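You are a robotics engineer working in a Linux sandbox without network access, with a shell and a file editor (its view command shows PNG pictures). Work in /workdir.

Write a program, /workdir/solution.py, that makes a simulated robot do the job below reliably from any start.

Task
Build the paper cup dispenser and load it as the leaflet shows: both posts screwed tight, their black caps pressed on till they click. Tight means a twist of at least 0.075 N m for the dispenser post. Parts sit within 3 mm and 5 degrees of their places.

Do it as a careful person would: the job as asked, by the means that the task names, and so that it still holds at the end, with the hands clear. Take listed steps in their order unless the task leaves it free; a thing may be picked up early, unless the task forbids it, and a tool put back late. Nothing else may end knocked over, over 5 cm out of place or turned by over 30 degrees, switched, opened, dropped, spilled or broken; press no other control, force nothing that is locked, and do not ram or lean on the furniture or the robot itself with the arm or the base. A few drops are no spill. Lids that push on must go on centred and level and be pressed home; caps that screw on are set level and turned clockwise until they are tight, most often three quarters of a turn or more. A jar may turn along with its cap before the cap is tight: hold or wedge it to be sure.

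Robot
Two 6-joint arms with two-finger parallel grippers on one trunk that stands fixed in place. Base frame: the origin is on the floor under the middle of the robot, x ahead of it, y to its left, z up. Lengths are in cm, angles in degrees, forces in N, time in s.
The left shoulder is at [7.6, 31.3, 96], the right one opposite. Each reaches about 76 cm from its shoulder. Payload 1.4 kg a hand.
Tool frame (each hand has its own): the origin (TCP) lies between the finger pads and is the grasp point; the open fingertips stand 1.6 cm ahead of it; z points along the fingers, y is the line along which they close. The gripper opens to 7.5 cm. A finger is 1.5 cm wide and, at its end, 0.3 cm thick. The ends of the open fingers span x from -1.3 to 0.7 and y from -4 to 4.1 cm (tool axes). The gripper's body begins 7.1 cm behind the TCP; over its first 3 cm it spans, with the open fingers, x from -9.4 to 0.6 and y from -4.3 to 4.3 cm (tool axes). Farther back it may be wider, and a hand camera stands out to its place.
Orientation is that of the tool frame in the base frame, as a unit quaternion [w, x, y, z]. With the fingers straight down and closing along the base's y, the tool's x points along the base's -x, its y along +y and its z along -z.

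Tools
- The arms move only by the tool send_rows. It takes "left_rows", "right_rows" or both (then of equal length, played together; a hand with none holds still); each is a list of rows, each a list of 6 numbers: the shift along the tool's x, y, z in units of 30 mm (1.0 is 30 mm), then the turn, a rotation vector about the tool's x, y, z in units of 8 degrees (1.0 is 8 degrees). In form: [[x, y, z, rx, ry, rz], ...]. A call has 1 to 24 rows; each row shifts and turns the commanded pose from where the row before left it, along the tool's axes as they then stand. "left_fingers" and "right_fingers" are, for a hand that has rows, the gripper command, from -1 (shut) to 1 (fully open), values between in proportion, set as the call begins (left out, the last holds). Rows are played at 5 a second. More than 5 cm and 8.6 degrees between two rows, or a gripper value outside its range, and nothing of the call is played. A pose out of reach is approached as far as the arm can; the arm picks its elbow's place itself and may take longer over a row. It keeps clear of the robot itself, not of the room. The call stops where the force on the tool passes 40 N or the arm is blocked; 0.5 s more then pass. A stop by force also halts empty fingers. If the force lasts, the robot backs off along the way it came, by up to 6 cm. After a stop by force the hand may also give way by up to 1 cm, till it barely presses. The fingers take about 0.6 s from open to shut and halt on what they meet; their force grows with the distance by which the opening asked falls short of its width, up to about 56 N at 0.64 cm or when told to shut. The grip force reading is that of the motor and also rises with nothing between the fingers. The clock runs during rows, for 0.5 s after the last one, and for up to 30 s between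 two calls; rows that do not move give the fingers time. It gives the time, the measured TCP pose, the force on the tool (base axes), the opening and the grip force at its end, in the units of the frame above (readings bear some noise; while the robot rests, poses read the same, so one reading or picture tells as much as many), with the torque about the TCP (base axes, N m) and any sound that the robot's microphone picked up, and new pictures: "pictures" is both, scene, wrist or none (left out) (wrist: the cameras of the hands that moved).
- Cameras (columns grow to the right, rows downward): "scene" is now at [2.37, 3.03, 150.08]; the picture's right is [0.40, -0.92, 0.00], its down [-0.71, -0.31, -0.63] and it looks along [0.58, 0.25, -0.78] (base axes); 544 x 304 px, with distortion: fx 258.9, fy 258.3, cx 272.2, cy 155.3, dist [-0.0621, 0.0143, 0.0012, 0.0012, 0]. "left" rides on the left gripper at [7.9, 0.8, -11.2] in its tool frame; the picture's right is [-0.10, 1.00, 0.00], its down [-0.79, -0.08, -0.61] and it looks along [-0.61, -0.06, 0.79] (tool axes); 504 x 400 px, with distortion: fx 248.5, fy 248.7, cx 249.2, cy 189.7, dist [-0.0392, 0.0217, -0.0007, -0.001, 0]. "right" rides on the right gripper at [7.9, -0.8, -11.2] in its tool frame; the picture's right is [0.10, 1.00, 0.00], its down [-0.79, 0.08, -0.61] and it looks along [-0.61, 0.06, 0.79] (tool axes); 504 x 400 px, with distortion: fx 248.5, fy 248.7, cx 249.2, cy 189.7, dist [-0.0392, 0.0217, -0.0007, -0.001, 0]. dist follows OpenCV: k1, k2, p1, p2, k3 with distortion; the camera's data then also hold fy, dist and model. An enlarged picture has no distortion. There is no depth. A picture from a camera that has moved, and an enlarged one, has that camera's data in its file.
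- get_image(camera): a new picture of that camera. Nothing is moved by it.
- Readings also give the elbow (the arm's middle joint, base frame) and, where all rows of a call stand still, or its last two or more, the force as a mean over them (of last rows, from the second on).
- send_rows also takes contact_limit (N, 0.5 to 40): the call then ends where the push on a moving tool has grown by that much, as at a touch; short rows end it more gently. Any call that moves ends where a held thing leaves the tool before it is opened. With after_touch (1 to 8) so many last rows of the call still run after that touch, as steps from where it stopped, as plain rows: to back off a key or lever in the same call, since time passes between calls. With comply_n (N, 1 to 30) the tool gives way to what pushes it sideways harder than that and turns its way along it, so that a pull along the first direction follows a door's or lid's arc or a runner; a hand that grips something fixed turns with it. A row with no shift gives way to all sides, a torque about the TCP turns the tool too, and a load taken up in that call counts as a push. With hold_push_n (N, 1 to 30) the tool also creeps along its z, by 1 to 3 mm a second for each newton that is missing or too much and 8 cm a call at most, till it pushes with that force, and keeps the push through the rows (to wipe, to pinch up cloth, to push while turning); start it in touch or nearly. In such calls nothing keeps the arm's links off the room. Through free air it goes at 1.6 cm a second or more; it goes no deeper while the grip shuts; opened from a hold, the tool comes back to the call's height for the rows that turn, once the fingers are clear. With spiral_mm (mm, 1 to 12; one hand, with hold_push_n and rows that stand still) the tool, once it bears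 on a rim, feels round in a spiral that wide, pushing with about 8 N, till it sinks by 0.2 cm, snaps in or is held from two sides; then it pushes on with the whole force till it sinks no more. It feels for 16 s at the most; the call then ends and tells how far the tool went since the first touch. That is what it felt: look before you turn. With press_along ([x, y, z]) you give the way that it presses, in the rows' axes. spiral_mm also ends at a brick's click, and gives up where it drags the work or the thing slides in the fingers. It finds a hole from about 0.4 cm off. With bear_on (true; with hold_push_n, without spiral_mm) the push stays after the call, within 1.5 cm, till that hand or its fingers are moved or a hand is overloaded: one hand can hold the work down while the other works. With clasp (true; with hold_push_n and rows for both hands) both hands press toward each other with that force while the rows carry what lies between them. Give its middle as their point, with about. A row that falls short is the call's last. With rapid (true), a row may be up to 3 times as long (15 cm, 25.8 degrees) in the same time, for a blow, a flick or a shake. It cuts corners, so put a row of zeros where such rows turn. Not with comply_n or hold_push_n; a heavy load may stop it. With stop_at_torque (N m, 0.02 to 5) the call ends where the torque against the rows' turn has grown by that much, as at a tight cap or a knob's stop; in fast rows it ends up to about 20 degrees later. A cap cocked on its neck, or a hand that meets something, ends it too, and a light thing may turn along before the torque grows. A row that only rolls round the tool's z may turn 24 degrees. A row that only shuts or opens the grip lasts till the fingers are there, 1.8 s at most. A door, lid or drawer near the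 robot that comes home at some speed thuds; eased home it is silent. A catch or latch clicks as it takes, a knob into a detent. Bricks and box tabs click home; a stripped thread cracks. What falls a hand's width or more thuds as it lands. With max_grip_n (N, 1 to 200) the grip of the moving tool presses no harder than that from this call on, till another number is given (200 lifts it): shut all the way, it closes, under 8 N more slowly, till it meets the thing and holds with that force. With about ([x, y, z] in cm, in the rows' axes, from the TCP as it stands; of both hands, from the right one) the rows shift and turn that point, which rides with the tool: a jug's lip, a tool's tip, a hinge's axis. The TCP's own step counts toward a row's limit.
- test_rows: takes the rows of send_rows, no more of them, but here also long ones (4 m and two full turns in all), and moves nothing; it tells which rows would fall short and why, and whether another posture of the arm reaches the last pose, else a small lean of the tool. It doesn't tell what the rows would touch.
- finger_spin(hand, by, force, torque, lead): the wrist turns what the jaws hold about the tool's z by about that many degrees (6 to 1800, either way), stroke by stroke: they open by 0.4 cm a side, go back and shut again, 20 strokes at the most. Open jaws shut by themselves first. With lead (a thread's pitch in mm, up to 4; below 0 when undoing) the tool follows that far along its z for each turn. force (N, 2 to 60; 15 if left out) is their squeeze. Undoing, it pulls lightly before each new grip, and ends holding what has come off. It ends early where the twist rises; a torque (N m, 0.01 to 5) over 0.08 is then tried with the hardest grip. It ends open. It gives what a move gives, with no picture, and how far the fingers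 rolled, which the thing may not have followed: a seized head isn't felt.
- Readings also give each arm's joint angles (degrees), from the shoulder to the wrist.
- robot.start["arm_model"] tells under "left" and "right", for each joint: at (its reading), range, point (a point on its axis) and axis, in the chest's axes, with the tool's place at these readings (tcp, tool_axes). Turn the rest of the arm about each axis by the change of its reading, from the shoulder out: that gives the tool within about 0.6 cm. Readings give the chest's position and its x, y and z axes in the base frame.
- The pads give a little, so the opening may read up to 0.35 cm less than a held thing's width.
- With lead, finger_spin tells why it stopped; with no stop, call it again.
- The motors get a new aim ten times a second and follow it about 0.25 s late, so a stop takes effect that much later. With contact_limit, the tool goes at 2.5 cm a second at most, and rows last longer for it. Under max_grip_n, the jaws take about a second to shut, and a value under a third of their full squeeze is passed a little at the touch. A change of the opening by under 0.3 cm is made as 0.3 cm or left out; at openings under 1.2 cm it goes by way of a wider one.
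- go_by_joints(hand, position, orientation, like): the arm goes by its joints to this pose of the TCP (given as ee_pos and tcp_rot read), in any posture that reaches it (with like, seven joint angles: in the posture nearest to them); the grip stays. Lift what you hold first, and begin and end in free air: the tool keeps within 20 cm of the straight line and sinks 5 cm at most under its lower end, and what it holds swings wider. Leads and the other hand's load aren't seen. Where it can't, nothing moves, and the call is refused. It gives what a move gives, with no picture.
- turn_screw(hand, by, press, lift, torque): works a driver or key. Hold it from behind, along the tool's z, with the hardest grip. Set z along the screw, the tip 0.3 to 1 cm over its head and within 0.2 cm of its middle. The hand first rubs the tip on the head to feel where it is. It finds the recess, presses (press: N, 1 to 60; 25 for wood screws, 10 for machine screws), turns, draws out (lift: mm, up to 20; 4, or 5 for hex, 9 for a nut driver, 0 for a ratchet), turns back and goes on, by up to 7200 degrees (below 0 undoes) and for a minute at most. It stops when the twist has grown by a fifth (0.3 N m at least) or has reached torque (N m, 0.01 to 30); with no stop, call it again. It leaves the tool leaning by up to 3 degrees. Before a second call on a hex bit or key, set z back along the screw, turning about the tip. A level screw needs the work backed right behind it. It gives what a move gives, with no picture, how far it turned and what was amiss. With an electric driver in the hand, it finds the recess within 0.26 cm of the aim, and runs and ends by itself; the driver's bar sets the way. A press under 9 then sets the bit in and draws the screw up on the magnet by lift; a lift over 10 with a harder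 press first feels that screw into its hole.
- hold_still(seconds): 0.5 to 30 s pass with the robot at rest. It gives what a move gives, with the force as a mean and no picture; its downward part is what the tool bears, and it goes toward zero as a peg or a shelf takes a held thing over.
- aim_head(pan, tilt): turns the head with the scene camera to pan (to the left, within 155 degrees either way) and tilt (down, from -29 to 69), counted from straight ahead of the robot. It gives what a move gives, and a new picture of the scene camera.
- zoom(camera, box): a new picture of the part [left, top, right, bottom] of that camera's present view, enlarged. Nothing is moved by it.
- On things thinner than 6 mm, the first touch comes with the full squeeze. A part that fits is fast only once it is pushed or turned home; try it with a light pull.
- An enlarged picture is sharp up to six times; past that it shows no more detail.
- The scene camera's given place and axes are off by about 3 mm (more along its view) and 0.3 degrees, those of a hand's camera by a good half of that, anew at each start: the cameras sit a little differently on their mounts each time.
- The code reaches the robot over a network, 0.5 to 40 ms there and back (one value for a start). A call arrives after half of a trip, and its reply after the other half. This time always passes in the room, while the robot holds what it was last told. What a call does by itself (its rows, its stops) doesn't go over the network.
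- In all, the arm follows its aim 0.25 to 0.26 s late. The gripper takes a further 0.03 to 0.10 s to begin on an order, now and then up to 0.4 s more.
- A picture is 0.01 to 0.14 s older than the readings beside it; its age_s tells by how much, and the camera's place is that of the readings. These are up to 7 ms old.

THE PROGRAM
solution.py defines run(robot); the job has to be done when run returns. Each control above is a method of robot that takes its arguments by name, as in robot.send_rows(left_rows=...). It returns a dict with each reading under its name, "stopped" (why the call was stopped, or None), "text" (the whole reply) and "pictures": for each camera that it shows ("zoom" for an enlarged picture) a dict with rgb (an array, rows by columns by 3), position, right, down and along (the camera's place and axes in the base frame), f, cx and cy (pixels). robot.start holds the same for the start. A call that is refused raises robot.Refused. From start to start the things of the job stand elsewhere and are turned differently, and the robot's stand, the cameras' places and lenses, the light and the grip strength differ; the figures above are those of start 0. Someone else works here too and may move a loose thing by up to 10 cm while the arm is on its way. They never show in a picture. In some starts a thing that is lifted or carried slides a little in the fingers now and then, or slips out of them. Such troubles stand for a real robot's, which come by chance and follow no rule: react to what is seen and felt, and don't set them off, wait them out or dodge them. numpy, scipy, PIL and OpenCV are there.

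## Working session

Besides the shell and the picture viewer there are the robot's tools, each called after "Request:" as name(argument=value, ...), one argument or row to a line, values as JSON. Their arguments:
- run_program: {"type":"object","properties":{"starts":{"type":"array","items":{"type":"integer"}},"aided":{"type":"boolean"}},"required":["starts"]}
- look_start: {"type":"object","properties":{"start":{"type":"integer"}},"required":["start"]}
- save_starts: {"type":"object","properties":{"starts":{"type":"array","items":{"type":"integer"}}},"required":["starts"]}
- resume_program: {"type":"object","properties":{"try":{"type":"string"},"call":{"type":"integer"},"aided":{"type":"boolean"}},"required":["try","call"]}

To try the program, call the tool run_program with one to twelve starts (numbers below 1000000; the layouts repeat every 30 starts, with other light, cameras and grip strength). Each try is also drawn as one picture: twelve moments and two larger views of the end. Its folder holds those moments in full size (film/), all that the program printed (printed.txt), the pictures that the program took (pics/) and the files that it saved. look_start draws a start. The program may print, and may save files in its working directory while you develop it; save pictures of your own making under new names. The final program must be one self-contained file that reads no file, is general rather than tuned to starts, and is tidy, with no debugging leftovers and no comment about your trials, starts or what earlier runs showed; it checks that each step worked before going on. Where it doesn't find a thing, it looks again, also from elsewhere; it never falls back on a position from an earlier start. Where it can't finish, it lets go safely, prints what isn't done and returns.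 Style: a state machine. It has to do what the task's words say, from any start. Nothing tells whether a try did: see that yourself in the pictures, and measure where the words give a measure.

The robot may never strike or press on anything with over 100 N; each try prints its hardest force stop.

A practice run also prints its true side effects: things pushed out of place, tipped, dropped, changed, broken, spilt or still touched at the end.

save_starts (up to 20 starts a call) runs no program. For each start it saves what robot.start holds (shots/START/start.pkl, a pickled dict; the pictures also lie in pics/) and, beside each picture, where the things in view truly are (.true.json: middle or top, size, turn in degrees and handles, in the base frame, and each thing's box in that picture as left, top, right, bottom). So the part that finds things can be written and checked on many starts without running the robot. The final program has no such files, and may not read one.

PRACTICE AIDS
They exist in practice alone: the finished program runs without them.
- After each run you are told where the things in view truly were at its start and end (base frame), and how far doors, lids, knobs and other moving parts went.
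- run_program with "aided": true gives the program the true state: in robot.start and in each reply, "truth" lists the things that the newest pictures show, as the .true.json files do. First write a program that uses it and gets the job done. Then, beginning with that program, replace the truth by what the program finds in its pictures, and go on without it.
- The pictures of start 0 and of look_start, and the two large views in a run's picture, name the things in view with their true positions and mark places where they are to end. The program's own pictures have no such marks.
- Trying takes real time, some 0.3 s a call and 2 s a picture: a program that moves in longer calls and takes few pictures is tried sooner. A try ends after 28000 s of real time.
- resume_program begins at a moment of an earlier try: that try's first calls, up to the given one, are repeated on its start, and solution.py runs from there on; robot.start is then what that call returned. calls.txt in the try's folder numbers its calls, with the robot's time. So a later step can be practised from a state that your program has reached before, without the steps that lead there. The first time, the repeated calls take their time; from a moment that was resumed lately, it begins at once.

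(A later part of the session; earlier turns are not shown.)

```bash
cd /workdir && cat src/30_fit.py src/60_bench.py
```

```text
# ---------------------------------------------------------------- fitting shapes to pictures

CHANNELS = np.float32([[0.58, -1.8, -1.0], [0.58, 1.8, -1.0], [0.58, 0, 2.0]])  # brightness and two hues, which bear less noise


class Picture:
    """An undistorted picture and the body of the camera that took it."""

    def __init__(self, data, camera, blockers=()):
        self.rgb, self.f, self.centre = data['rgb'], data['f'], vec(data['cx'], data['cy']) - 0.5
        self.camera, self.blockers = camera, list(blockers)
        self.size = vec(self.rgb.shape[1], self.rgb.shape[0])
        level = max(float(np.percentile(self.rgb[::4, ::4], 75)), 40.0)
        self.smooth = cv2.GaussianBlur(np.sqrt((self.rgb.astype(np.float32) + 6) / level) * 100 @ CHANNELS, (0, 0), 0.9)
        self.noise = 0.15 + float(np.median(norm(np.diff(self.smooth[::5], axis=1), axis=2)))

    def project(self, points):
        local = apply(inverse(self.camera.pose), points)
        return local[..., :2] / np.maximum(local[..., 2:], 0.5) * self.f + self.centre

    def ray(self, pixels):
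        flat = (np.asarray(pixels, float) - self.centre) / self.f
        return np.concatenate([flat, np.ones_like(flat[..., :1])], -1) @ self.camera.pose[:3, :3].T

    def on_level(self, pixels, z):
        """Where the rays through these pixels meet the level z."""
        eye, ray = self.camera.position, self.ray(pixels)
        return eye + ray * ((z - eye[2]) / ray[..., 2:])

    def inside(self, pixels, border=3):
        return ((pixels > border) & (pixels < self.size - 1 - border)).all(-1)

    def sample(self, image, pixels):
        pixels = pixels.astype(np.float32)
        return cv2.remap(image, pixels[..., 0], pixels[..., 1], cv2.INTER_LINEAR, borderMode=cv2.BORDER_REPLICATE)


class Outline:
    """The edge points of one body that one picture should show."""

    def __init__(self, picture, body, others=(), pitch=7.0, screened=True):
        self.picture, self.body = picture, body
        place, camera = body.pose, picture.camera.pose
        eye = camera[:3, 3]
        middle = apply(place, (body.shape[0].low + body.shape[0].high) / 2)
        spacing = np.clip(pitch * norm(middle - eye) / picture.f, 0.08, 1.5)
        curves = [c for solid in body.shape for c in solid.edges(apply(inverse(place), eye), spacing)]
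        points = apply(place, np.vstack([c[0] for c in curves]))
        tangents = np.vstack([c[1] for c in curves]) @ place[:3, :3].T
        keep = np.flatnonzero(picture.inside(picture.project(points)) & ((points - eye) @ camera[:3, 2] > 2))
        keep = keep[~body.hides(points[keep], eye, -0.03)]
        for other in others:
            if other is not body:
                keep = keep[~other.hides(points[keep], eye, -0.03)]
        for other in picture.blockers if screened else ():
            keep = keep[~other.hides(points[keep], eye, 0.25)]
        self.curve = np.concatenate([np.full(len(c[0]), i) for i, c in enumerate(curves)])[keep]
        self.points, tangents = points[keep], tangents[keep]
        self.pixels = picture.project(self.points)
        along = picture.project(self.points + 0.01 * tangents / norm(tangents, axis=1)[:, None]) - self.pixels
        self.along = along / np.maximum(norm(along, axis=1), 1e-9)[:, None]
        self.across = self.along[:, ::-1] * (1, -1)
        local = apply(inverse(camera), self.points)
        self.scale = picture.f / local[:, 2]
        pull = np.c_[self.across, -(self.across * local[:, :2]).sum(1) / local[:, 2]]
        self.pull = (pull * self.scale[:, None]) @ camera[:3, :3].T

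    def __len__(self):
        return len(self.points)

    def jacobian(self, body):
        """Pixels that each point moves across its edge for a step of the body, in the body's axes."""
        sign = int(self.body.rides_on(body)) - int(self.picture.camera.rides_on(body))
        place = body.pose
        moment = np.radians(np.cross(self.points - place[:3, 3], self.pull))
        return sign * np.c_[self.pull @ place[:3, :3], moment @ place[:3, :3]]

    def strength(self, reach):
        """Edge strength, from 0 to 1, at whole pixel steps across each point."""
        steps = np.arange(-reach - 1, reach + 2)[None, :, None]
        grid = self.pixels[:, None] + steps * self.across[:, None]
        rows = [self.picture.sample(self.picture.smooth, grid + k * self.along[:, None]) for k in (-2.5, 0, 2.5)]
        mean = (rows[0] + rows[1] + rows[2]) / 3
        slope = norm(mean[:, 2:] - mean[:, :-2], axis=2) / 2
        slope = np.maximum(slope - norm(rows[2] - rows[0], axis=2)[:, 1:-1] / 8, 0)
        return slope * self.picture.inside(grid[:, 1:-1], 1) / self.picture.noise

    def candidates(self, reach, count):
        """Offsets and weights of the strongest edges across each point."""
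        slope = self.strength(reach)
        left, mid, right = slope[:, :-2], slope[:, 1:-1], slope[:, 2:]
        peaks = np.where((mid > left) & (mid >= right), mid, 0)
        best = np.argsort(-peaks, axis=1)[:, :count]
        left, mid, right, peaks = (np.take_along_axis(a, best, 1) for a in (left, mid, right, peaks))
        fine = np.clip(0.5 * (right - left) / np.maximum(2 * mid - left - right, 1e-6), -0.5, 0.5)
        peaks = np.maximum(peaks - 0.7, 0)
        return best + 1 - reach + fine, peaks / (peaks + 2.0)


def coarse_search(jacobian, start, offsets, weights, reach):
    """Looks, by sampling, for the step that puts most points on edges."""
    rng = np.random.default_rng(0)
    thin = slice(None, None, 1 + len(jacobian) // 500)
    jacobian, offsets, weights = jacobian[thin], offsets[thin], weights[thin]
    _, effect, ways = np.linalg.svd(jacobian, full_matrices=False)
    ways = ways[:max(1, (effect > 0.6 * math.sqrt(len(jacobian))).sum())]
    jacobian, start = (jacobian @ ways.T).astype(np.float32), ways @ start
    steps = np.arange(-reach, reach + 1)
    rows = np.arange(len(jacobian)) * len(steps)
    seeds, spread, blur = -start[None], 1.15, max(reach / 9, 1.5)
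    for count, kept in ((4000, 24), (2400, 12), (1500, 6), (1200, 1)):
        table = (weights[..., None] * np.exp(-0.5 * ((steps - offsets[..., None]) / blur) ** 2)).max(1)
        table = table - 0.5 * table.mean(1, keepdims=True)
        table[:, [0, -1]] = 0
        trials = seeds[np.arange(count) % len(seeds)] + spread * rng.standard_normal((count, len(start)))
        trials[:len(seeds)] = seeds
        moves = np.clip(np.rint(trials.astype(np.float32) @ jacobian.T).astype(int) + reach, 0, 2 * reach)
        score = table.ravel()[moves + rows].mean(1) - 0.002 * ((trials + start) ** 2).sum(1)
        seeds = trials[np.argsort(-score)[:kept]]
        spread, blur = spread * 0.36, max(blur * 0.62, 1.2)
    return seeds[0] @ ways


class Fit:
    """Moves the loose bodies until the edges of the parts lie on the edges in the pictures.

    root is a square root of the covariance of the loose bodies' poses, each in its own axes.
    """

    def __init__(self, pictures, parts, loose, root, others=(), search=True):
        self.pictures, self.parts, self.others = pictures, parts, list(parts) + [o for o in others if o not in parts]
        self.loose, self.root = loose, root
        self.priors = [body.local.copy() for body in loose]
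        self.state = np.zeros(root.shape[1])
        self.covariance = np.eye(len(self.state))
        self.outlines, self.support = [], np.zeros(0)
        for reach in ([None] if search else []) + [9, 5]:
            self.improve(reach)

    def improve(self, reach):
        outlines = [Outline(picture, part, self.others) for picture in self.pictures for part in self.parts]
        self.outlines = outlines = [o for o in outlines if len(o) > 3]
        if not outlines:
            return
        jacobian = np.vstack([np.hstack([o.jacobian(body) for body in self.loose]) for o in outlines]) @ self.root
        search = reach is None
        if search:
            reach = int(np.clip(2.8 * np.percentile(norm(jacobian, axis=1), 85), 9, 110))
        found = [o.candidates(reach, 3 + reach // 9) for o in outlines]
        offsets, weights = np.vstack([f[0] for f in found]), np.vstack([f[1] for f in found])
        scale = np.concatenate([o.scale for o in outlines])
        step = coarse_search(jacobian, self.state, offsets, weights, reach) if search else 0 * self.state
        floor = 0.6 + 0.012 * scale
        for width in np.geomspace(max(reach / 22, 2.5) if reach > 5 else 1.2, 0.5, 9):
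            spread = np.hypot(floor, width)
            miss = offsets - (jacobian @ step)[:, None]
            share = weights * np.exp(-0.5 * (miss / spread[:, None]) ** 2)
            self.support = share.max(1)
            share /= share.sum(1, keepdims=True) + 0.12
            trust = share.sum(1) / spread ** 2 * 0.4
            normal = (jacobian.T * trust) @ jacobian + np.eye(len(step))
            push = jacobian.T @ ((share * miss).sum(1) / spread ** 2 * 0.4) - self.state - step
            step = step + np.linalg.solve(normal, push)
        self.state, self.covariance = self.state + step, np.linalg.inv(normal)
        for body, prior, change in zip(self.loose, self.priors, (self.root @ self.state).reshape(-1, 6)):
            body.local = prior @ twist(change)

    def match(self, body=None):
        """Mean support, from 0 to 1, that the pictures give to a part's edges, and how many points show."""
        if not self.outlines:
            return 0.0, 0
        mine = np.concatenate([np.full(len(o), body in (None, o.body)) for o in self.outlines])
        return (float(self.support[mine].mean()) if mine.any() else 0.0), int(mine.sum())

    def undo(self):
        for body, prior in zip(self.loose, self.priors):
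            body.local = prior


class Belief:
    """A Kalman filter over the poses of all bodies: hands, cameras and parts."""
    JITTER = vec(0.008, 0.008, 0.008, 0.03, 0.03, 0.03)

    def __init__(self):
        self.slots, self.covariance = {}, np.zeros((0, 0))

    def reset(self, body, spread):
        """Forgets what was known of a body. spread is a covariance or a list of standard deviations."""
        if body not in self.slots:
            self.slots[body] = slice(len(self.covariance), len(self.covariance) + len(spread))
            self.covariance = np.pad(self.covariance, (0, len(spread)))
        self.scale(body, np.zeros(len(spread)))
        self.loosen(body, spread)

    def scale(self, body, factors):
        self.covariance[self.slots[body]] *= factors[:, None]
        self.covariance[:, self.slots[body]] *= factors

    def loosen(self, body, spread):
        slot = self.slots[body]
        self.covariance[slot, slot] += np.diag(np.square(spread)) if np.ndim(spread) == 1 else spread

    def mapping(self, bodies):
        out = np.zeros((len(bodies), 6, len(self.covariance)))
        for rows, body in zip(out, bodies):
            rows[:, self.slots[body]] = body.basis()
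        return out.reshape(6 * len(bodies), -1)

    def fit(self, pictures, parts, others=(), search=True):
        """Fits parts to pictures. The result counts only once it is accepted."""
        seen = list(parts) + [picture.camera for picture in pictures]
        loose = [body for body in self.slots if any(s.rides_on(body) for s in seen)]
        mapping = self.mapping(loose)
        variances, ways = np.linalg.eigh(mapping @ self.covariance @ mapping.T + np.diag(np.tile(self.JITTER, len(loose)) ** 2))
        fit = Fit(pictures, parts, loose, ways * np.sqrt(variances), others, search)
        fit.gain = self.covariance @ mapping.T @ ways / np.sqrt(variances)
        return fit

    def accept(self, fit):
        fit.undo()
        change = fit.gain @ fit.state
        self.covariance = self.covariance - fit.gain @ (np.eye(len(fit.state)) - fit.covariance) @ fit.gain.T
        for body, slot in self.slots.items():
            body.correct(change[slot])

    def doubt(self, body, other, point):
        """The covariance of a point's place on one body, as seen from another."""
        bodies = [b for b in self.slots if body.rides_on(b) != other.rides_on(b)]
        rows = []
        for b in bodies:
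            axes = b.pose[:3, :3]
            rows.append(np.c_[axes, np.radians(np.cross(axes.T, point - b.position)).T] * (1 if body.rides_on(b) else -1))
        mapping = np.hstack(rows) @ self.mapping(bodies)
        return mapping @ self.covariance @ mapping.T
# ---------------------------------------------------------------- keeping track of the things

CAMERAS = ('scene', 'left', 'right')
OVERVIEW = np.array([(x, y, z) for x, z, half in ((22, 73, 54), (80, 73, 56), (66, 93, 50)) for y in (-half, 0, half)], float)
SEEN = 0.26  # the support that a thing's edges have at least if it is there


class Setback(Exception):
    """Something didn't work out, and things have to be found anew."""


class Bench:
    """Knows where the things are, and keeps that knowledge up to date by looking."""

    def __init__(self, link):
        self.link, self.belief = link, link.belief
        self.parts = [Part(kind, pose(rotation=turn_z(90))) for kind in KINDS for _ in range(kind.count)]
        self.foot, self.front = self.of(FOOT)[0], None

    def of(self, kind):
        return [part for part in self.parts if part.kind is kind]

    @property
    def things(self):
        """The things whose places are known."""
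        return [part for part in self.parts if part.located and (part.parent is not self.foot or self.foot.located)]

    @property
    def missing(self):
        return [part for part in self.parts if not part.located and part.kind not in (LEAFLET, BOARD)]

    def besides(self, part):
        return [thing for thing in self.things if not thing.rides_on(part)]

    def place(self, part, where, parent, root):
        """Takes a part to be at a pose, with a spread given as the square root of a covariance."""
        part.put(where, parent)
        part.located, part.score = True, 0
        self.belief.reset(part, root @ root.T)

    def pictures(self, *views):
        return [self.link.picture(*view) for view in views]

    def panorama(self, camera):
        return self.link.panorama(camera, OVERVIEW, 3 if camera == 'scene' else 2)

    def correct(self, pictures, expected=()):
        """Corrects all poses by some pictures, unless a thing that they should show isn't there."""
        fit = self.belief.fit(pictures, self.things)
        for part in expected:
            support, count = fit.match(part)
            if count > 15 and support < 0.8 * SEEN:
                fit.undo()
                raise Setback('the %s is not where it was' % part.name)
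        self.belief.accept(fit)
        return fit

    def best_of(self, pictures, part, starts, spread):
        """Fits a part from several poses, of which the first is the likeliest, and leaves it at the best."""
        results = []
        for start in starts:
            part.put(start, part.parent)
            support, count = Fit(pictures, [part], [part], spread(part), self.things).match()
            results.append((support * count / (count + 5) * (0.9 if results else 1), part.local))
        score, part.local = max(results, key=lambda result: result[0])
        return score

    # ------------------------------------------------------------ things on the table

    def survey(self):
        """Looks with all cameras for the things whose places aren't known."""
        wholes, panoramas = self.pictures(*[(camera,) for camera in CAMERAS]), [self.panorama(camera) for camera in CAMERAS]
        self.complete(wholes[:1], [LEAFLET])
        search = self.complete(panoramas[:1], [BOARD, FOOT])
        if self.things:
            self.front = self.front or search.scans[0].front_edge(min(thing.corners()[:, 0].min() for thing in self.things) - 1)
            for pictures in (wholes[:1], wholes[1:2], wholes[2:], panoramas):
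                self.correct(pictures)
            self.complete(panoramas, KINDS[2:])

    def complete(self, pictures, kinds):
        known = self.things
        search = Search(pictures, known, self.front or BENCH[0][0])
        for part in self.parts:
            if part.kind in kinds and not part.located:
                sighting = search.find(part.kind)
                if sighting.score > (SURE if part.kind in (LEAFLET, BOARD) else DOUBTFUL):
                    twins = [sighting.part.pose @ turned for turned in part.kind.turns]
                    part.put(min(twins, key=lambda twin: gap(twin, part.pose)[1]) if part is self.foot else twins[0])
                    self.place(part, part.pose, None, rest_spread(part, 0.6))
                    known[:] = self.things
                    self.belief.accept(self.belief.fit(pictures, [part], known))
        return search

    def check(self):
        """Forgets the places of the things that the scene camera no longer sees there."""
        search = Search([self.panorama('scene')], self.things)
        for part in self.things:
            if part.parent is None and part.kind is not LEAFLET:
                search.known[:] = self.besides(part)
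                search.prepare(part.kind)
                twin = Part(part.kind, part.pose)
                score = search.judge(twin)
                hidden = search.scans[0].colour(part)[1] < 0.5
                if not hidden and (score < 0.5 * part.score or score < 0.1 or norm(twin.middle - part.middle) > 0.8):
                    part.located = False
                part.score = score * (not hidden)

    def examine(self, part):
        """Makes sure, in enlarged pictures, that a part is there and which way round it lies."""
        kind, starts = part.kind, [part.pose]
        pictures = self.pictures(*[(camera, part.corners()) for camera in CAMERAS])
        if kind.round and len(kind.sides) == 1:
            starts.append(part.pose @ kind.flip)
        if kind is CAP:
            turned = [pose(rotation=turn_z(yaw)) @ rest for rest in kind.rests for yaw in kind.yaws(rest, 1.2)]
            starts += [shifted(start, part.middle - apply(start, (0, 0, kind.height / 2))) for start in turned]
        part.located = self.best_of(pictures, part, starts, rest_spread) > SEEN
        if part.located:
            self.place(part, part.pose, None, rest_spread(part))
            self.correct(pictures)

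    # ------------------------------------------------------------ things in the hand and on the foot

    def expect_slip(self, part, size=1.0):
        root = size * slip_spread(part)
        self.belief.loosen(part, root @ root.T)

    def find_in_hand(self, arm):
        """Finds how the part sits in the fingers, even after a slide, and tells whether it could."""
        part, tool = arm.held, arm.pose @ pose(FINGERTIP / 2)
        pictures = self.pictures((arm.side, part.corners()))
        steps = [np.zeros(6)] + [sign * step for sign in (-1, 1) for step in np.diag((0.8, 0, 0.8, 0, 12, 0))[[0, 2, 4]]]
        starts = [tool @ twist(step) @ inverse(tool) @ part.pose for step in steps + [2.2 * step for step in steps[1:]]]
        if not part.kind.round:
            pivot = pose(tool[:3, 3], part.pose[:3, :3])
            starts += [pivot @ pose(rotation=turn_z(yaw)) @ inverse(pivot) @ part.pose for yaw in (-24, -12, 12, 24)]
        before = part.local
        found = self.best_of(pictures, part, starts, lambda held: 2 * slip_spread(held)) > 0.7 * SEEN
        if not found:
            part.local = before
        self.place(part, part.pose, arm.hand, slip_spread(part))
        self.correct(pictures)
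        return found

    def find_on_foot(self, part, place, cameras):
        """Looks for a part at its place on the foot and on the way down there, and tells whether it is there."""
        fitting = part.kind.fitting
        heights = [0] + [0.4 * step for step in range(1, 3)] + list(np.arange(1.4, fitting.rims[0].height - fitting.seat + 0.8, 0.8))
        starts = [self.foot.pose @ raised(place, height) for height in heights]
        part.put(starts[0], self.foot)
        part.located = False
        pictures = self.pictures(*[(camera, part.corners((-1, heights[-1] + part.kind.height))) for camera in cameras])
        self.correct(pictures)
        part.located = self.best_of(pictures, part, starts, seat_spread) > 0.8 * SEEN
        if part.located:
            self.place(part, part.pose, self.foot, seat_spread(part))
            self.correct(pictures)
        return part.located


def slip_spread(part):
    tool = part.parent.pose
    return spread_of(part, tool[:3, :3], apply(tool, FINGERTIP / 2), (0.15, 0.07, 0.15, 1.5, 2.2, 1.5))


def seat_spread(part):
    return spread_of(part, np.eye(3), part.position, (0.1, 0.1, 0.2, 2.5, 2.5, 1))
```

```bash
cd /workdir && cat src/35_scan.py dev/devjob.py dev/exp.py dev/lab.py dev/plantest.py dev/rec.py dev/view.py dev/replay.py
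```

```text
# ---------------------------------------------------------------- finding things

Sighting = collections.namedtuple('Sighting', 'score part')
BENCH = (vec(14, -62), vec(94, 62))  # the corners of the area in which things are sought
DIRECTIONS = 8
COARSE = 6  # pixels to a cell of a mask
SURE, DOUBTFUL = 0.3, 0.16  # scores of sightings


def area_grid(area, step):
    return np.stack(np.meshgrid(*[np.arange(a, b, step) for a, b in zip(*area)], [TABLE]), -1).reshape(-1, 3)


def floor_under(points, things):
    """The height of the table, or of a board or the foot, under each of some points."""
    out = np.full(len(points), TABLE)
    for thing in things:
        if thing.kind in (BOARD, FOOT):
            slab, local = thing.shape[0], apply(inverse(thing.pose), points)
            out[grid_distance(slab.grid, slab.origin, local[:, 0], local[:, 1]) < 0] = TABLE + slab.top
    return out


def spread_of(part, axes, point, spreads):
    """A square root of the covariance of a part's pose, from spreads along some axes and about them through a point."""
    shifts = np.vstack([part.pose[:3, :3].T @ axes, np.zeros((3, 3))])
    ways = np.c_[shifts, screws(part.pose, np.tile(point, (3, 1)), axes.T)] * spreads
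    ways[5] *= not part.kind.round
    return ways


def rest_spread(part, shift=None):
    """The spread of a thing that has just been sighted at rest."""
    kind = part.kind
    shift, lift = shift or 0.2 + kind.size / 70, 0.3 if kind.grasps else 0.02
    tilt = 6 if kind.round else 2 if kind.grasps or kind is LEAFLET else 0.1
    return spread_of(part, np.eye(3), part.middle, (shift, shift, lift, tilt, tilt, 3 + 30 / kind.size))


def likeness(tones, colours):
    """How well, from 0 to 1, some tones suit one of some colours."""
    misses = [(((tones - np.float32(mean)) / np.float32(spread)) ** 2).sum(-1) for mean, spread in colours]
    return 1 / (1 + 0.25 * np.min(misses, 0)) ** 2


class Scan:
    """The colours and the edges of one picture, made ready for a search."""

    def __init__(self, picture, known):
        self.picture, self.known, self.masks = picture, known, {}
        logs = np.log(cv2.GaussianBlur(picture.rgb.astype(np.float32), (0, 0), 1.2) + 4)
        self.tones = np.stack([logs.mean(2), logs[..., 1] - logs[..., 0], logs[..., 2] - logs[..., 1]], -1)
        spots = area_grid((vec(28, -45), vec(70, 45)), 1.5)
        spots = spots[self.shows(spots, self.covered(picture.blockers))]
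        on_board = floor_under(spots, [thing for thing in known if thing.kind is BOARD]) > TABLE
        self.tones -= np.median(self.values(self.tones, spots) - np.outer(on_board, GREEN[0]), 0) if len(spots) else 0
        self.scale = picture.f / (np.median(norm(spots - picture.camera.position, axis=1)) if len(spots) else 50)

    def slopes(self):
        """Edge strength, from 0 to 1, in each of some directions."""
        across, down = (cv2.Sobel(self.picture.smooth, -1, *order, scale=0.125 / self.picture.noise) for order in ((1, 0), (0, 1)))
        squares = [np.einsum('ijk,ijk->ij', a, b) for a, b in ((across, across), (across, down), (down, down))]
        weights = [(math.cos(a) ** 2, math.sin(2 * a), math.sin(a) ** 2) for a in np.arange(DIRECTIONS) * np.pi / DIRECTIONS]
        slopes = np.sqrt(np.abs(np.tensordot(np.float32(weights), squares, 1)))
        slopes = np.maximum(slopes - np.roll(slopes, DIRECTIONS // 2, 0) - 0.5, 0)
        return slopes / (slopes + 1.5)

    def covered(self, bodies):
        """A coarse mask of the pixels that some bodies fill."""
        picture, eye = self.picture, self.picture.camera.position
        pixels = np.stack(np.meshgrid(*[np.arange(COARSE / 2, side + COARSE / 2, COARSE) for side in picture.size]), -1)
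        for body in bodies:
            if body not in self.masks:
                self.masks[body] = body.hides(eye + 150 * picture.ray(pixels.reshape(-1, 2)), eye, 0.1).reshape(pixels.shape[:2])
        return sum((self.masks[body] for body in bodies), np.zeros(pixels.shape[:2], np.uint8)) > 0

    def shows(self, points, mask):
        pixels = self.picture.project(points)
        out = self.picture.inside(pixels)
        columns, rows = (pixels[out] // COARSE).astype(int).T
        out[out] = ~mask[rows, columns]
        return out

    def values(self, image, points, *layer):
        columns, rows = np.moveaxis(np.clip(self.picture.project(points) + 0.5, 0, self.picture.size - 1).astype(int), -1, 0)
        return image[(*layer, rows, columns)]

    def prepare(self, kind):
        """Gets ready for one kind. The hands, the known parts and the rims of boards and foot are masked."""
        self.mask = self.covered(self.picture.blockers + [thing for thing in self.known if thing.kind.grasps])
        self.free = cv2.resize(np.float32(~self.mask), None, fx=COARSE, fy=COARSE, interpolation=cv2.INTER_NEAREST)
        for thing in self.known:
            if thing.kind in (BOARD, FOOT):
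                for pixel in Outline(self.picture, thing, pitch=2, screened=False).pixels:
                    cv2.circle(self.free, np.rint(pixel).astype(int).tolist(), 3, 0, -1)
        self.blur = int(0.5 * kind.step * self.scale) * 2 + 3
        self.colours = likeness(self.tones, kind.colours)
        slopes = self.slopes * self.free[:self.tones.shape[0], :self.tones.shape[1]]
        self.edges = np.array([cv2.dilate(layer, np.ones((self.blur, self.blur))) for layer in slopes])
        self.hints = cv2.blur(self.colours * cv2.blur(self.edges.max(0), (2 * self.blur,) * 2), (self.blur,) * 2)
        self.edges -= 0.6 * cv2.blur(self.edges.mean(0), (5 * self.blur,) * 2)

    def colour(self, part):
        """How well a part's colour suits it and stands out from what is around it, and the share of it that shows."""
        core = apply(part.pose, part.kind.core)
        shown = self.shows(core, self.mask)
        if not shown.any():
            return 0, 0
        corners, ways = self.picture.project(apply(part.pose, part.shape[0].corners)), circle(0, 0, 1, count=20)
        around = corners[(corners @ ways.T).argmax(0)] + ways * 0.6 * self.picture.f / norm(part.middle - self.picture.camera.position)
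        inside, spread = self.values(self.tones, core[shown]), np.multiply(part.kind.colours[0][1], 0.4)
        blends = likeness(self.picture.sample(self.tones, around[None]), [(np.median(inside, 0), spread)]).mean()
        return likeness(inside, part.kind.colours).mean() * max(1 - 1.3 * blends, 0.03), shown.mean()

    def edginess(self, part, shifts):
        """The strength of the edges along a part's outline, for each of some shifts of it and each point that shows."""
        outline = Outline(self.picture, part, pitch=max(part.kind.size * self.scale / 18, 3), screened=False)
        ways = np.rint(np.arctan2(outline.across[:, 1], outline.across[:, 0]) * DIRECTIONS / np.pi).astype(int) % DIRECTIONS
        shown = self.shows(outline.points, self.mask) if len(shifts) == 1 else slice(None)
        return self.values(self.edges, outline.points[shown] + shifts[:, None], ways[shown])

    def guesses(self, kind, spots):
        """Parts, resting on some of the spots, that suit both colours and edges, the best first."""
        spots, out = spots[self.picture.inside(self.picture.project(spots))], []
        reach = int(0.5 * kind.size * self.scale) | 1
        hints = cv2.dilate(self.hints, np.ones((reach, reach)))
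        for rest in kind.rests:
            likely = spots[self.values(hints, spots + apply(rest, (0, 0, kind.height / 2))) > 0.2]
            blocks = np.floor(likely[:, :2] / max(kind.size, 10)) @ (1, 100)
            for block, yaw in itertools.product(np.unique(blocks), kind.yaws(rest, 3 * kind.step)):
                near = likely[blocks == block]
                part, shifts = Part(kind, pose(near.mean(0), turn_z(yaw)) @ rest), near - near.mean(0)
                colour = self.values(self.colours, apply(part.pose, kind.core[:20]) + shifts[:, None]).mean(1)
                shifts, colour = shifts[colour > 0.3], colour[colour > 0.3]
                if len(shifts):
                    edges = self.edginess(part, shifts)
                    scores = edges.sum(1) / (edges.shape[1] + 4) * np.sqrt(colour)
                    out += [(scores[k], Part(kind, shifted(part.pose, shifts[k]))) for k in np.argsort(-scores)[:3]]
        return [part for _, part in sorted(out, key=lambda guess: -guess[0])]

    def front_edge(self, before):
        """The x of the table's front edge: the first long line across the picture, from some x toward the robot."""
        xs, ys = np.arange(before, BENCH[0][0], -0.1), np.linspace(-35, 35, 140)
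        lines = np.stack(np.broadcast_arrays(xs[:, None, None] + np.linspace(-0.06, 0.06, 41)[:, None] * ys, ys, TABLE), -1)
        strength = self.values(self.slopes, lines, DIRECTIONS // 2).mean(2).max(1)
        return xs[np.argmax(strength > 0.35)] if strength.max() > 0.35 else xs[-1]


class Search:
    """Looks for things at rest in some pictures that were taken at one moment, the first by the scene camera."""

    def __init__(self, pictures, known, front=BENCH[0][0]):
        self.pictures, self.known, self.front = pictures, known, front
        self.scans = [Scan(picture, known) for picture in pictures]

    def is_free(self, part):
        """Whether a part is on the table, before the leaflet and inside no known thing."""
        core, eye = apply(part.pose, part.kind.core), self.pictures[0].camera.position
        clashes = [thing.hides(core, eye, -0.05) if thing.kind is LEAFLET else thing.distance(core) < 0.1
                   for thing in self.known if thing.kind is not BOARD]
        return part.middle[0] > self.front and all(clash.mean() < 0.25 for clash in clashes)

    def colour(self, part):
        """How well the colours suit a part. One that shows in a single picture of several counts less."""
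        values, shares = np.transpose([scan.colour(part) for scan in self.scans])
        shown = min(shares.sum() / (0.5 * len(shares)), 1)
        return np.prod(values ** (shares / shares.sum())) * shown if shown else 0.0

    def promise(self, part):
        """A quick score of a guess, by all pictures."""
        colour = self.colour(part)
        if colour < 0.08 or not self.is_free(part):
            return 0.0
        edges = np.hstack([scan.edginess(part, np.zeros((1, 3))) for scan in self.scans])
        return edges.sum() / (edges.size + 4) * math.sqrt(colour)

    def judge(self, part):
        """Fits a part to the pictures and gives a score for the result."""
        fit, scans = Fit(self.pictures, [part], [part], rest_spread(part), self.known), dict(zip(self.pictures, self.scans))
        free = np.concatenate([[]] + [scans[o.picture].values(scans[o.picture].free, o.points) for o in fit.outlines])
        support = fit.support @ free / (len(free) + 3) if len(free) else 0
        return support * math.sqrt(self.colour(part)) * self.is_free(part) * (1 - lean(part.pose) / 1500)

    def prepare(self, kind):
        for scan in self.scans:
            scan.prepare(kind)

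    def find(self, kind):
        """The best sighting of a kind that is none of the known things."""
        spots = area_grid((vec(self.front, BENCH[0][1]), BENCH[1]), kind.step)
        spots[:, 2] = floor_under(spots, self.known)
        self.prepare(kind)
        sightings = [Sighting(0, None)]
        for scan in self.scans:
            guesses = distinct(scan.guesses(kind, spots)[:1500], 150, 0.08, 10)
            for part in distinct(sorted(guesses, key=self.promise, reverse=True), 8, 0.2, 25):
                sightings.append(Sighting(self.judge(part), part))
            best = max(sightings, key=lambda sighting: sighting.score)
            if best.score > SURE:
                break
        return best


def distinct(parts, count, share, angle):
    """The first so many parts that differ from those before them by a share of their size or by some angle."""
    out, middles, axes = [], np.zeros((0, 3)), np.zeros((0, 3))
    for part in parts:
        axis = part.pose[:3, 2 if part.kind.round else 0]
        alike = (norm(middles - part.middle, axis=1) < 0.3 + share * part.kind.size) & (axes @ axis > math.cos(math.radians(angle)))
        if not (alike & (np.abs(middles[:, 2] - part.middle[2]) < 0.5)).any():
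            out.append(part)
            middles, axes = np.vstack([middles, part.middle]), np.vstack([axes, axis])
        if len(out) == count:
            break
    return out
import sys; sys.path.insert(0,'/workdir/dev')
from lab import *
import lab,traceback
LAY=pickle.load(open('/workdir/dev/layouts.pkl','rb'))
class Dev(Job):
    aided=True; shots=True
    def say(self,*a): print('[%d %.0fs]'%(self.base+len(self.link.robot.log),self.link.robot.last.get('time_s',0)),*a,flush=True)
    def find_all(self):
        R=self.link.robot; R.get_image(camera='scene'); f=[t for t in R.truth if 'foot' in t['name']][0]
        lay=min(LAY.values() if isinstance(LAY,dict) else LAY,key=lambda L:norm(np.subtract([t for t in L if 'foot' in t['name']][0]['centre'],f['centre'])))
        ts=list(R.truth)
        ts+=[t for t in lay if not any(u['name']==t['name'] and norm(np.subtract(u['centre'],t['centre']))<2 for u in ts)]
        W=world(self.link,ts); self.things+=W.values(); self.foot=W['foot']; self.look(('scene',None))
    def refresh(self):
        R=self.link.robot; R.get_image(camera='scene')
        for b in bodies(R.truth):
            same=[t for t in self.things if t.kind is b.kind]
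            t=min(same,key=lambda t:norm(t.middle-b.middle))
            if t.parent is None and norm(t.middle-b.middle)>0.6:
                self.say('MOVED',t.name,t.position,b.position); t.put(b.pose); self.belief.reset(t,(.1,.1,.05,.5,.5,.5))
    def truth(self,part=None):
        part=part or self.part; R=self.link.robot
        if not R.truth: return ''
        ts=[t for t in R.truth if [v for a,v in KEY.items() if a in t['name']][-1:]==[part.kind]]
        if not ts: return 'unseen'
        t=min(ts,key=lambda t:norm(t['centre']-part.middle)); return 'true-est %s tilt %s z0 %.1f'%(t['centre']-part.middle,t['tilt'],t['foot_top_z'][0]-TABLE)
    def look(self,*views):
        before=self.part.pose.copy() if self.part else None; fit=Job.look(self,*views)
        if self.part:
            p=self.part; self.say('  look',[v[0][0]+('z' if v[1] is not None else '') for v in views],'%.2f/%d'%fit.match(p),'moved',p.position-before[:3,3],'%.1f'%gap(before,p.pose)[1],
              *(['off',self.offset(),'lean %.1f yaw %.1f'%(lean(p.pose),0 if p.kind.round else wrap(azimuth((inverse(self.foot.pose)@p.pose)[:3,0]),180))] if self.state not in('pick','choose') else []),self.truth())
        if self.shots:
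            for k,p in enumerate(fit.pictures): cv2.imwrite('shot%04d_%d_%s.jpg'%(self.base+len(self.link.robot.log),k,self.state),draw(p,self.things)[...,::-1],[1,92])
        self.link.robot.log[-1]['fit']=[(p.camera.pose.copy(),[(t.name,t.pose.copy()) for t in self.things],{s:(a.pose.copy(),a.opening) for s,a in self.arms.items()}) for p in fit.pictures]
        return fit
def spy(cls,name):
    f=getattr(cls,name)
    def g(self,*a,**k):
        r=f(self,*a,**k); j=JOB[0]
        if j.plan and j.part and j.state not in('pick','choose'): j.say('  ',name,r if not isinstance(r,dict) else extra(r),'off',j.offset(),'lean %.1f'%lean(j.part.pose),'lag',self.aim-self.q-self.bias)
        else: j.say('  ',name,r if not isinstance(r,dict) else extra(r),self.miss(a[0]) if name=='settle' else '')
        return r
    setattr(cls,name,g)
JOB=[None]
def drive(robot,resume=None,until=None,cls=Dev,hook=None):
    R=Rec(robot)
    for n in('settle','feed','wiggle','press'): spy(Arm,n)
    if resume:
        job=pickle.load(open(glob.glob('/workdir/runs/%s*/ck_%d_*.pkl'%resume)[0],'rb')); job.__class__=cls; job.link.robot=R; job.base=resume[1]; state=getattr(job,job.state)
        kinds={k.name:k for k in KEY.values()}
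        for t in job.things:
            if t.name in kinds: t.kind=kinds[t.name]; t.shape=t.kind.shape
    else: job=cls(R); job.base=0; state=job.survey
    JOB[0]=job; cmd=Arm.command
    def command(self,*a,**k):
        r=cmd(self,*a,**k)
        if extra(r): job.say('   !',extra(r))
        return r
    Arm.command=command
    try:
        if hook: state=hook(job) or state
        while state:
            job.state=state.__name__; job.link.robot=None
            class P(pickle.Pickler):
                def reducer_override(s,o): return (getkind,(o.name,)) if isinstance(o,Kind) else (getshape,(SHAPES[id(o[0])],)) if isinstance(o,list) and o and id(o[0]) in SHAPES else NotImplemented
            P(open('ck_%d_%s.pkl'%(job.base+len(R.log),job.state),'wb')).dump(job); job.link.robot=R
            if until and until(job): break
            job.say(job.state.upper(),*([job.part.name,job.arm.side,'w',job.plan.grasp.width,'at',job.plan.grasp.tool[:3,3],'tilt %.0f cost %.1f'%(angle_between(job.plan.grasp.tool[:3,2],-UP),job.plan.cost)] if job.state=='pick' else ['opening',job.arm.opening] if job.state=='carry' else []))
            state=state()
    except Setback as e: job.say('SETBACK',e)
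    except Exception: traceback.print_exc(file=sys.stdout)
    finally: R.save()
SHAPES={id(k.shape[0]):k.name for k in KEY.values()}
def getkind(n): return [k for k in KEY.values() if k.name==n][0]
def getshape(n): return getkind(n).shape
from devjob import *
def go(robot):
    R=Rec(robot); link=Link(R); out={}; truth=[]
    for arm in link.arms.values():
        sg=np.sign(ARM_BASE[arm.side][1]); arm.line(tool_pose((28,45*sg,101),-33*sg,36),step=4.5)
    pts=np.array([(x,y,z) for x,z,w in((24,73,52),(78,73,50),(66,93,48)) for y in(-w,0,w)],float)
    def keep(k,p): out[k]=(dict(rgb=p.rgb,f=p.f,cx=p.centre[0]+.5,cy=p.centre[1]+.5),p.camera.pose.copy())
    for n,c in (('scene',3),('left',2),('right',2)):
        keep((n,'all'),link.picture(n)); keep((n,'pano'),link.panorama(n,pts,c))
    for e in R.log:
        for t in e['reply'].get('truth') or []:
            if not any(u['name']==t['name'] and norm(np.subtract(u['centre'],t['centre']))<1.5 for u in truth): truth.append(t)
    for i,b in enumerate(bodies(truth)):
        if b.kind in(CAP,COLLAR) or lean(b.pose)>3:
            for n in('scene','left','right'): keep((n,i),link.picture(n,b.corners()+0))
    link.robot=None; pickle.dump(dict(pics=out,truth=truth,link=link),open('survey.pkl','wb'))
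import sys,glob; sys.path.insert(0,'/workdir/dev')
from view import *
import base as B
from rec import *
import os,importlib
_src='\n\n'.join(open(f).read() for f in sorted(glob.glob('/workdir/src/*.py')))
if not os.path.exists('/workdir/dev/core.py') or open('/workdir/dev/core.py').read()!=_src: open('/workdir/dev/core.py','w').write(_src)
from core import *
np.set_printoptions(precision=2,suppress=True,linewidth=170)
KEY={'foot':FOOT,'blue':BLUE_PLATE,'white':WHITE_PLATE,'collar':COLLAR,'tube':TUBE,'cup stack':CUPS,'lid':LID,'dispenser post':POST,'cap':CAP,'board':BOARD}
def bodies(truth):
    out=[]
    for t in truth:
        k=[v for a,v in KEY.items() if a in t['name']]
        if not k: continue
        k=k[-1]; Rm=turn_z(t['yaw'])@turn_x(t['tilt'])
        out.append(Part(k,pose([*t['centre'][:2],t['foot_top_z'][0]],Rm) if t['tilt']<3 else pose(t['centre'],Rm)@pose((0,0,-k.height/2))))
    return out
def draw(pic,parts,others=(),sc=1,gam=0.7):
    im=cv2.resize((255*(pic.rgb/255.)**gam).astype(np.uint8),None,fx=sc,fy=sc,interpolation=cv2.INTER_CUBIC)
    for b in parts:
        o=Outline(pic,b,list(parts)+list(others),pitch=5)
        for u in (o.pixels+0.5)*sc-0.5: cv2.circle(im,(int(round(u[0])),int(round(u[1]))),0 if sc<2 else 1,(255,40,40),-1)
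    return im
def world(link,truth,spread=0.06):
    bs=bodies(truth); W={}
    for b in sorted(bs,key=lambda b:-b.position[1]):
        n=b.name+('L' if b.name+'L' not in W else 'R') if b.name in('post','cap','board') else b.name.split()[0]
        W[n]=b; link.belief.reset(b,(spread,spread,0.02,0.05,0.05,0.5 if b.name in('foot','blue plate','white plate','board') else 0))
    return W
def corners(b,z=None):
    lo=np.min([s.low for s in b.shape],0); hi=np.max([s.high for s in b.shape],0)
    if z: lo[2],hi[2]=z
    return apply(b.pose,list(itertools.product(*zip(lo,hi))))
SHOTS=[]
def see(link,views,parts,others=(),keep=None):
    pics=[link.picture(n,p) for n,p in views]
    F=link.belief.fit(pics,parts,others); m=[F.match(p) for p in parts]; link.belief.accept(F)
    if keep is not None:
        for p in pics: SHOTS.append(draw(p,parts,others)); cv2.imwrite('shot%02d_%s.png'%(len(SHOTS),keep),SHOTS[-1][...,::-1])
    return ' '.join('%s %.2f/%d'%(p.name,*x) for p,x in zip(parts,m) if x[1])
def truth_of(R,key,near=None):
    R.get_image(camera='scene'); ts=[t for t in R.truth if key in t['name']]
    return [(t['centre'],t['yaw'],t['tilt'],t['foot_top_z']) for t in ts]

def checkpoint(R,name,link,*objs):
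    robot,link.robot=link.robot,None
    pickle.dump((link,objs),open('ck_%s.pkl'%name,'wb')); link.robot=robot; print('checkpoint',name,'call',len(R.log))
def restore(R,run,name):
    link,objs=pickle.load(open(glob.glob('/workdir/runs/%03d_*/ck_%s.pkl'%(run,name))[0],'rb')); link.robot=R
    return (link,*objs)
def run(robot):
    R=Rec(robot)
    try: go(R)
    finally: R.save()
def trace(run,side,first,last=10**6):
    L=load(run); Q=lambda r:(vec(*r[side+'_joint angles'])[[0,1,3,4,5,6]]-(0,0,0,0,90,0))*JOINT_SIGN[side]; C=forward(side,Q(L['start']))
    for i,e in enumerate(L['log']):
        rows=e['args'].get(side+'_rows',[])
        for r in rows: C=C@twist(np.array(r)*(3,3,3,8,8,8))
        if first<=i<=last:
            if rows: print(i,len(rows),joints_for(side,C),Q(e['reply']),e['reply'][side+'_ee_pos'],e['reply'][side+'_wrist_force'],*extra(e['reply']))
            elif e['name']!='zoom': print(i,e['name'])
import sys; sys.path.insert(0,'/workdir/dev')
from lab import *
LAY=pickle.load(open('/workdir/dev/layouts.pkl','rb'))
class Fake:
    def aim_head(s,**k): return s.start
def setup(s):
    f=Fake(); f.start=pickle.load(open(f'/workdir/shots/{s}/start.pkl','rb')); job=Job(f); B=bodies(LAY[s]); bench=job.bench
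    if sum(b.kind is POST for b in B)<2: p=[b for b in B if b.kind is POST][0]; B.append(Part(POST,shifted(p.pose,(0,-64,0))))
    if sum(b.kind is BOARD for b in B)<2: p=[b for b in B if b.kind is BOARD][0]; B.append(Part(BOARD,shifted(p.pose,(0,-50,0))))
    for b in B:
        p=[p for p in bench.of(b.kind) if not p.located][0]; T=b.pose
        if b.kind is FOOT and T[1,0]<0: T=T@pose(rotation=turn_z(180))
        if lean(T)>3 and b.kind.round:
            Rm=T[:3,:3]
            if (Rm[0,2]>0)==(b.kind is CAP) or 5<lean(T)<80 and Rm[0,2]<0: T=pose(b.middle,turn_z(180)@Rm)@pose((0,0,-b.kind.height/2))
        bench.place(p,T,None,np.zeros((6,6)))
    bench.front=min(b.corners()[:,0].min() for b in B if b.kind is BOARD)-12
    for a in job.arms.values():
        T=mirrored(a,*LOOKOUTS[0]); balls=a.balls(joints_for(a.side,T[None]),7.5)[0]; a.body.shape=[Balls(balls[balls[:,3]>1])]
    bench.examine=lambda p:None
    return job
if __name__=='__main__':
  for s in (map(int,sys.argv[1:]) if sys.argv[1:] else range(30)):
    job=setup(s); out=[]; t0=time.time()
    for st in STEPS:
        try:
            while 1:
                job.choose(); t=job.plan; th=angle_between(t.grasp.tool[:3,2],-UP)*np.sign(t.grasp.tool[0,2])
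                out.append('%s:%s%.1f/%d%s'%(st.kind.name[:3],t.arm.side[0],t.cost,th,'' if job.direct else '>>(%d,%d,%d)'%(*t.place[:2,3],lean(t.place))))
                if job.direct: break
                job.part.put(raised(t.place,-0.05))
        except Setback as e: out.append('**'+str(e)); job.part=[p for p in job.bench.of(st.kind) if p not in job.fitted][0]
        job.mount(st.kind.fitting.seat); job.fitted.append(job.part)
    print(s,job.foot.position[:2].round(),' '.join(out),'%.0fs'%(time.time()-t0),flush=True)
import pickle,time
class Rec:
    def __init__(s,robot): s.robot=robot; s.start=robot.start; s.Refused=robot.Refused; s.log=[]; s.tag=''; s.truth=robot.start.get('truth'); s.last=robot.start; s.t0=time.time()
    def __getattr__(s,name):
        def f(**k):
            r=getattr(s.robot,name)(**k)
            if 'time_s' in r: s.last=r
            if r.get('truth'): s.truth=r['truth']
            s.log.append(dict(name=name,tag=s.tag,args=k,reply=r,state={a:b for a,b in s.last.items() if a not in('pictures','truth')}))
            return r
        return f
    def save(s,**k): pickle.dump(dict(start=s.start,log=s.log,**k),open('log.pkl','wb')); print('calls',len(s.log),'real',round(time.time()-s.t0))
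def extra(r):
    known=('left_ee','right_ee','left_tcp','right_tcp','left_wrist','right_wrist','left_torque','right_torque','left_grip','right_grip','left_grasp','right_grasp','left_joint','right_joint','left_elbow','right_elbow','chest','head pan','time_s','left joints allow','right joints allow','left_mean','right_mean')
    return [l for l in r['text'].split('\n') if not l.startswith(known)]
import sys,pickle,glob,cv2,numpy as np
def load(run): return pickle.load(open(glob.glob(f'/workdir/runs/{int(run):03d}_*/log.pkl')[0],'rb'))
def pics(L,pred=lambda t:True):
    return [(i,e['tag'],p) for i,e in enumerate(L['log']) for c,p in e['reply'].get('pictures',{}).items() if pred(e['tag'])]
def mont(ims,out='/workdir/m.png',cols=3,sc=1,labels=None):
    ims=[cv2.resize(i,None,fx=sc,fy=sc,interpolation=cv2.INTER_CUBIC if sc>1 else cv2.INTER_AREA) for i in ims]
    H=max(i.shape[0] for i in ims);W=max(i.shape[1] for i in ims); M=np.zeros((H*((len(ims)+cols-1)//cols),W*cols,3),np.uint8)
    for k,i in enumerate(ims):
        M[H*(k//cols):H*(k//cols)+i.shape[0],W*(k%cols):W*(k%cols)+i.shape[1]]=i
        if labels: cv2.putText(M,str(labels[k]),(W*(k%cols)+3,H*(k//cols)+14),0,0.5,(255,255,0),1)
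    cv2.imwrite(out,M[...,::-1])
def plot(series,size=(400,280),title='',lines=False,equal=False):
    W,H=size; im=np.full((H,W,3),255,np.uint8); cols=[(200,0,0),(0,0,220),(0,150,0),(200,120,0),(150,0,150),(0,150,150),(0,0,0)]
    A=np.vstack([np.c_[x,y] for x,y in series]); lo,hi=A.min(0),A.max(0); sp=np.maximum(hi-lo,1e-6)
    if equal: s=max(sp[0]/W,sp[1]/H); mid=(lo+hi)/2; sp=np.array([W,H])*s; lo=mid-sp/2; hi=mid+sp/2
    lo=lo-0.06*sp; sp=sp*1.12; P=lambda x,y:(int((x-lo[0])/sp[0]*W),int(H-(y-lo[1])/sp[1]*H))
    for ax in (0,1):
        st=10**np.floor(np.log10(sp[ax]/3)); st*=5 if sp[ax]/st>18 else 2 if sp[ax]/st>8 else 1
        for v in np.arange(np.ceil(lo[ax]/st),(lo[ax]+sp[ax])/st)*st:
            a,b=(P(v,lo[1]),P(v,lo[1]+sp[1])) if ax==0 else (P(lo[0],v),P(lo[0]+sp[0],v))
            cv2.line(im,a,b,(120,)*3 if abs(v)<1e-9 else (225,)*3); cv2.putText(im,'%g'%round(v,4),(a[0]+2,a[1]-3),0,0.35,(60,60,60))
    for k,(x,y) in enumerate(series):
        p=[P(a,b) for a,b in zip(x,y)]
        for i,u in enumerate(p):
            cv2.circle(im,u,2,cols[k%7],-1)
            if lines and i: cv2.line(im,p[i-1],u,cols[k%7])
    cv2.putText(im,title,(40,14),0,0.45,(0,0,0)); cv2.rectangle(im,(0,0),(W-1,H-1),(0,0,0)); return im
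def shots(run,cols=3,sc=1,pat='*'):
    fs=sorted(glob.glob('/workdir/runs/%03d_*/shot%s.[pj][np]g'%(run,pat))); mont([cv2.imread(f)[...,::-1] for f in fs],cols=cols,sc=sc,labels=[f.split('/')[-1][4:-4] for f in fs])
def show(run,calls,cols=3,sc=1):
    fs=[f for c in calls for f in sorted(glob.glob('/workdir/runs/%s*/shot%04d_*.jpg'%(run,c)))]; mont([cv2.imread(f)[...,::-1] for f in fs],cols=cols,sc=sc,labels=[f.split('/')[-1][4:-4] for f in fs])
if __name__=='__main__': show(sys.argv[1],[int(a) for a in sys.argv[2:]])
import sys; sys.path.insert(0,'/workdir/dev')
from lab import *
KINDS={k.name:k for k in KEY.values()}
def looks(run):
    L=pickle.load(open(glob.glob('/workdir/runs/%s*/log.pkl'%run)[0],'rb'))['log']
    for i,e in enumerate(L):
        if 'fit' not in e: continue
        n=len(e['fit']); pics=[]
        for k,(cam,things,hands) in enumerate(e['fit']):
            z=L[i-n+1+k]; bl=[]
            for s,(T,op) in hands.items(): bl+=[Body('h',T,PALM)]+[Body('f',T@pose((0,sg*op/2,0)),FSH[sg]) for sg in(-1,1)]
            p=Picture(z['reply']['pictures']['zoom'],Body(z['args']['camera'],cam),bl); p.truth=z['reply'].get('truth'); pics.append(p)
        yield i+1,pics,[Part(KINDS[n],T) for n,T in things if n in KINDS],hands
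FSH={sg:finger_shape(sg) for sg in(-1,1)}
```

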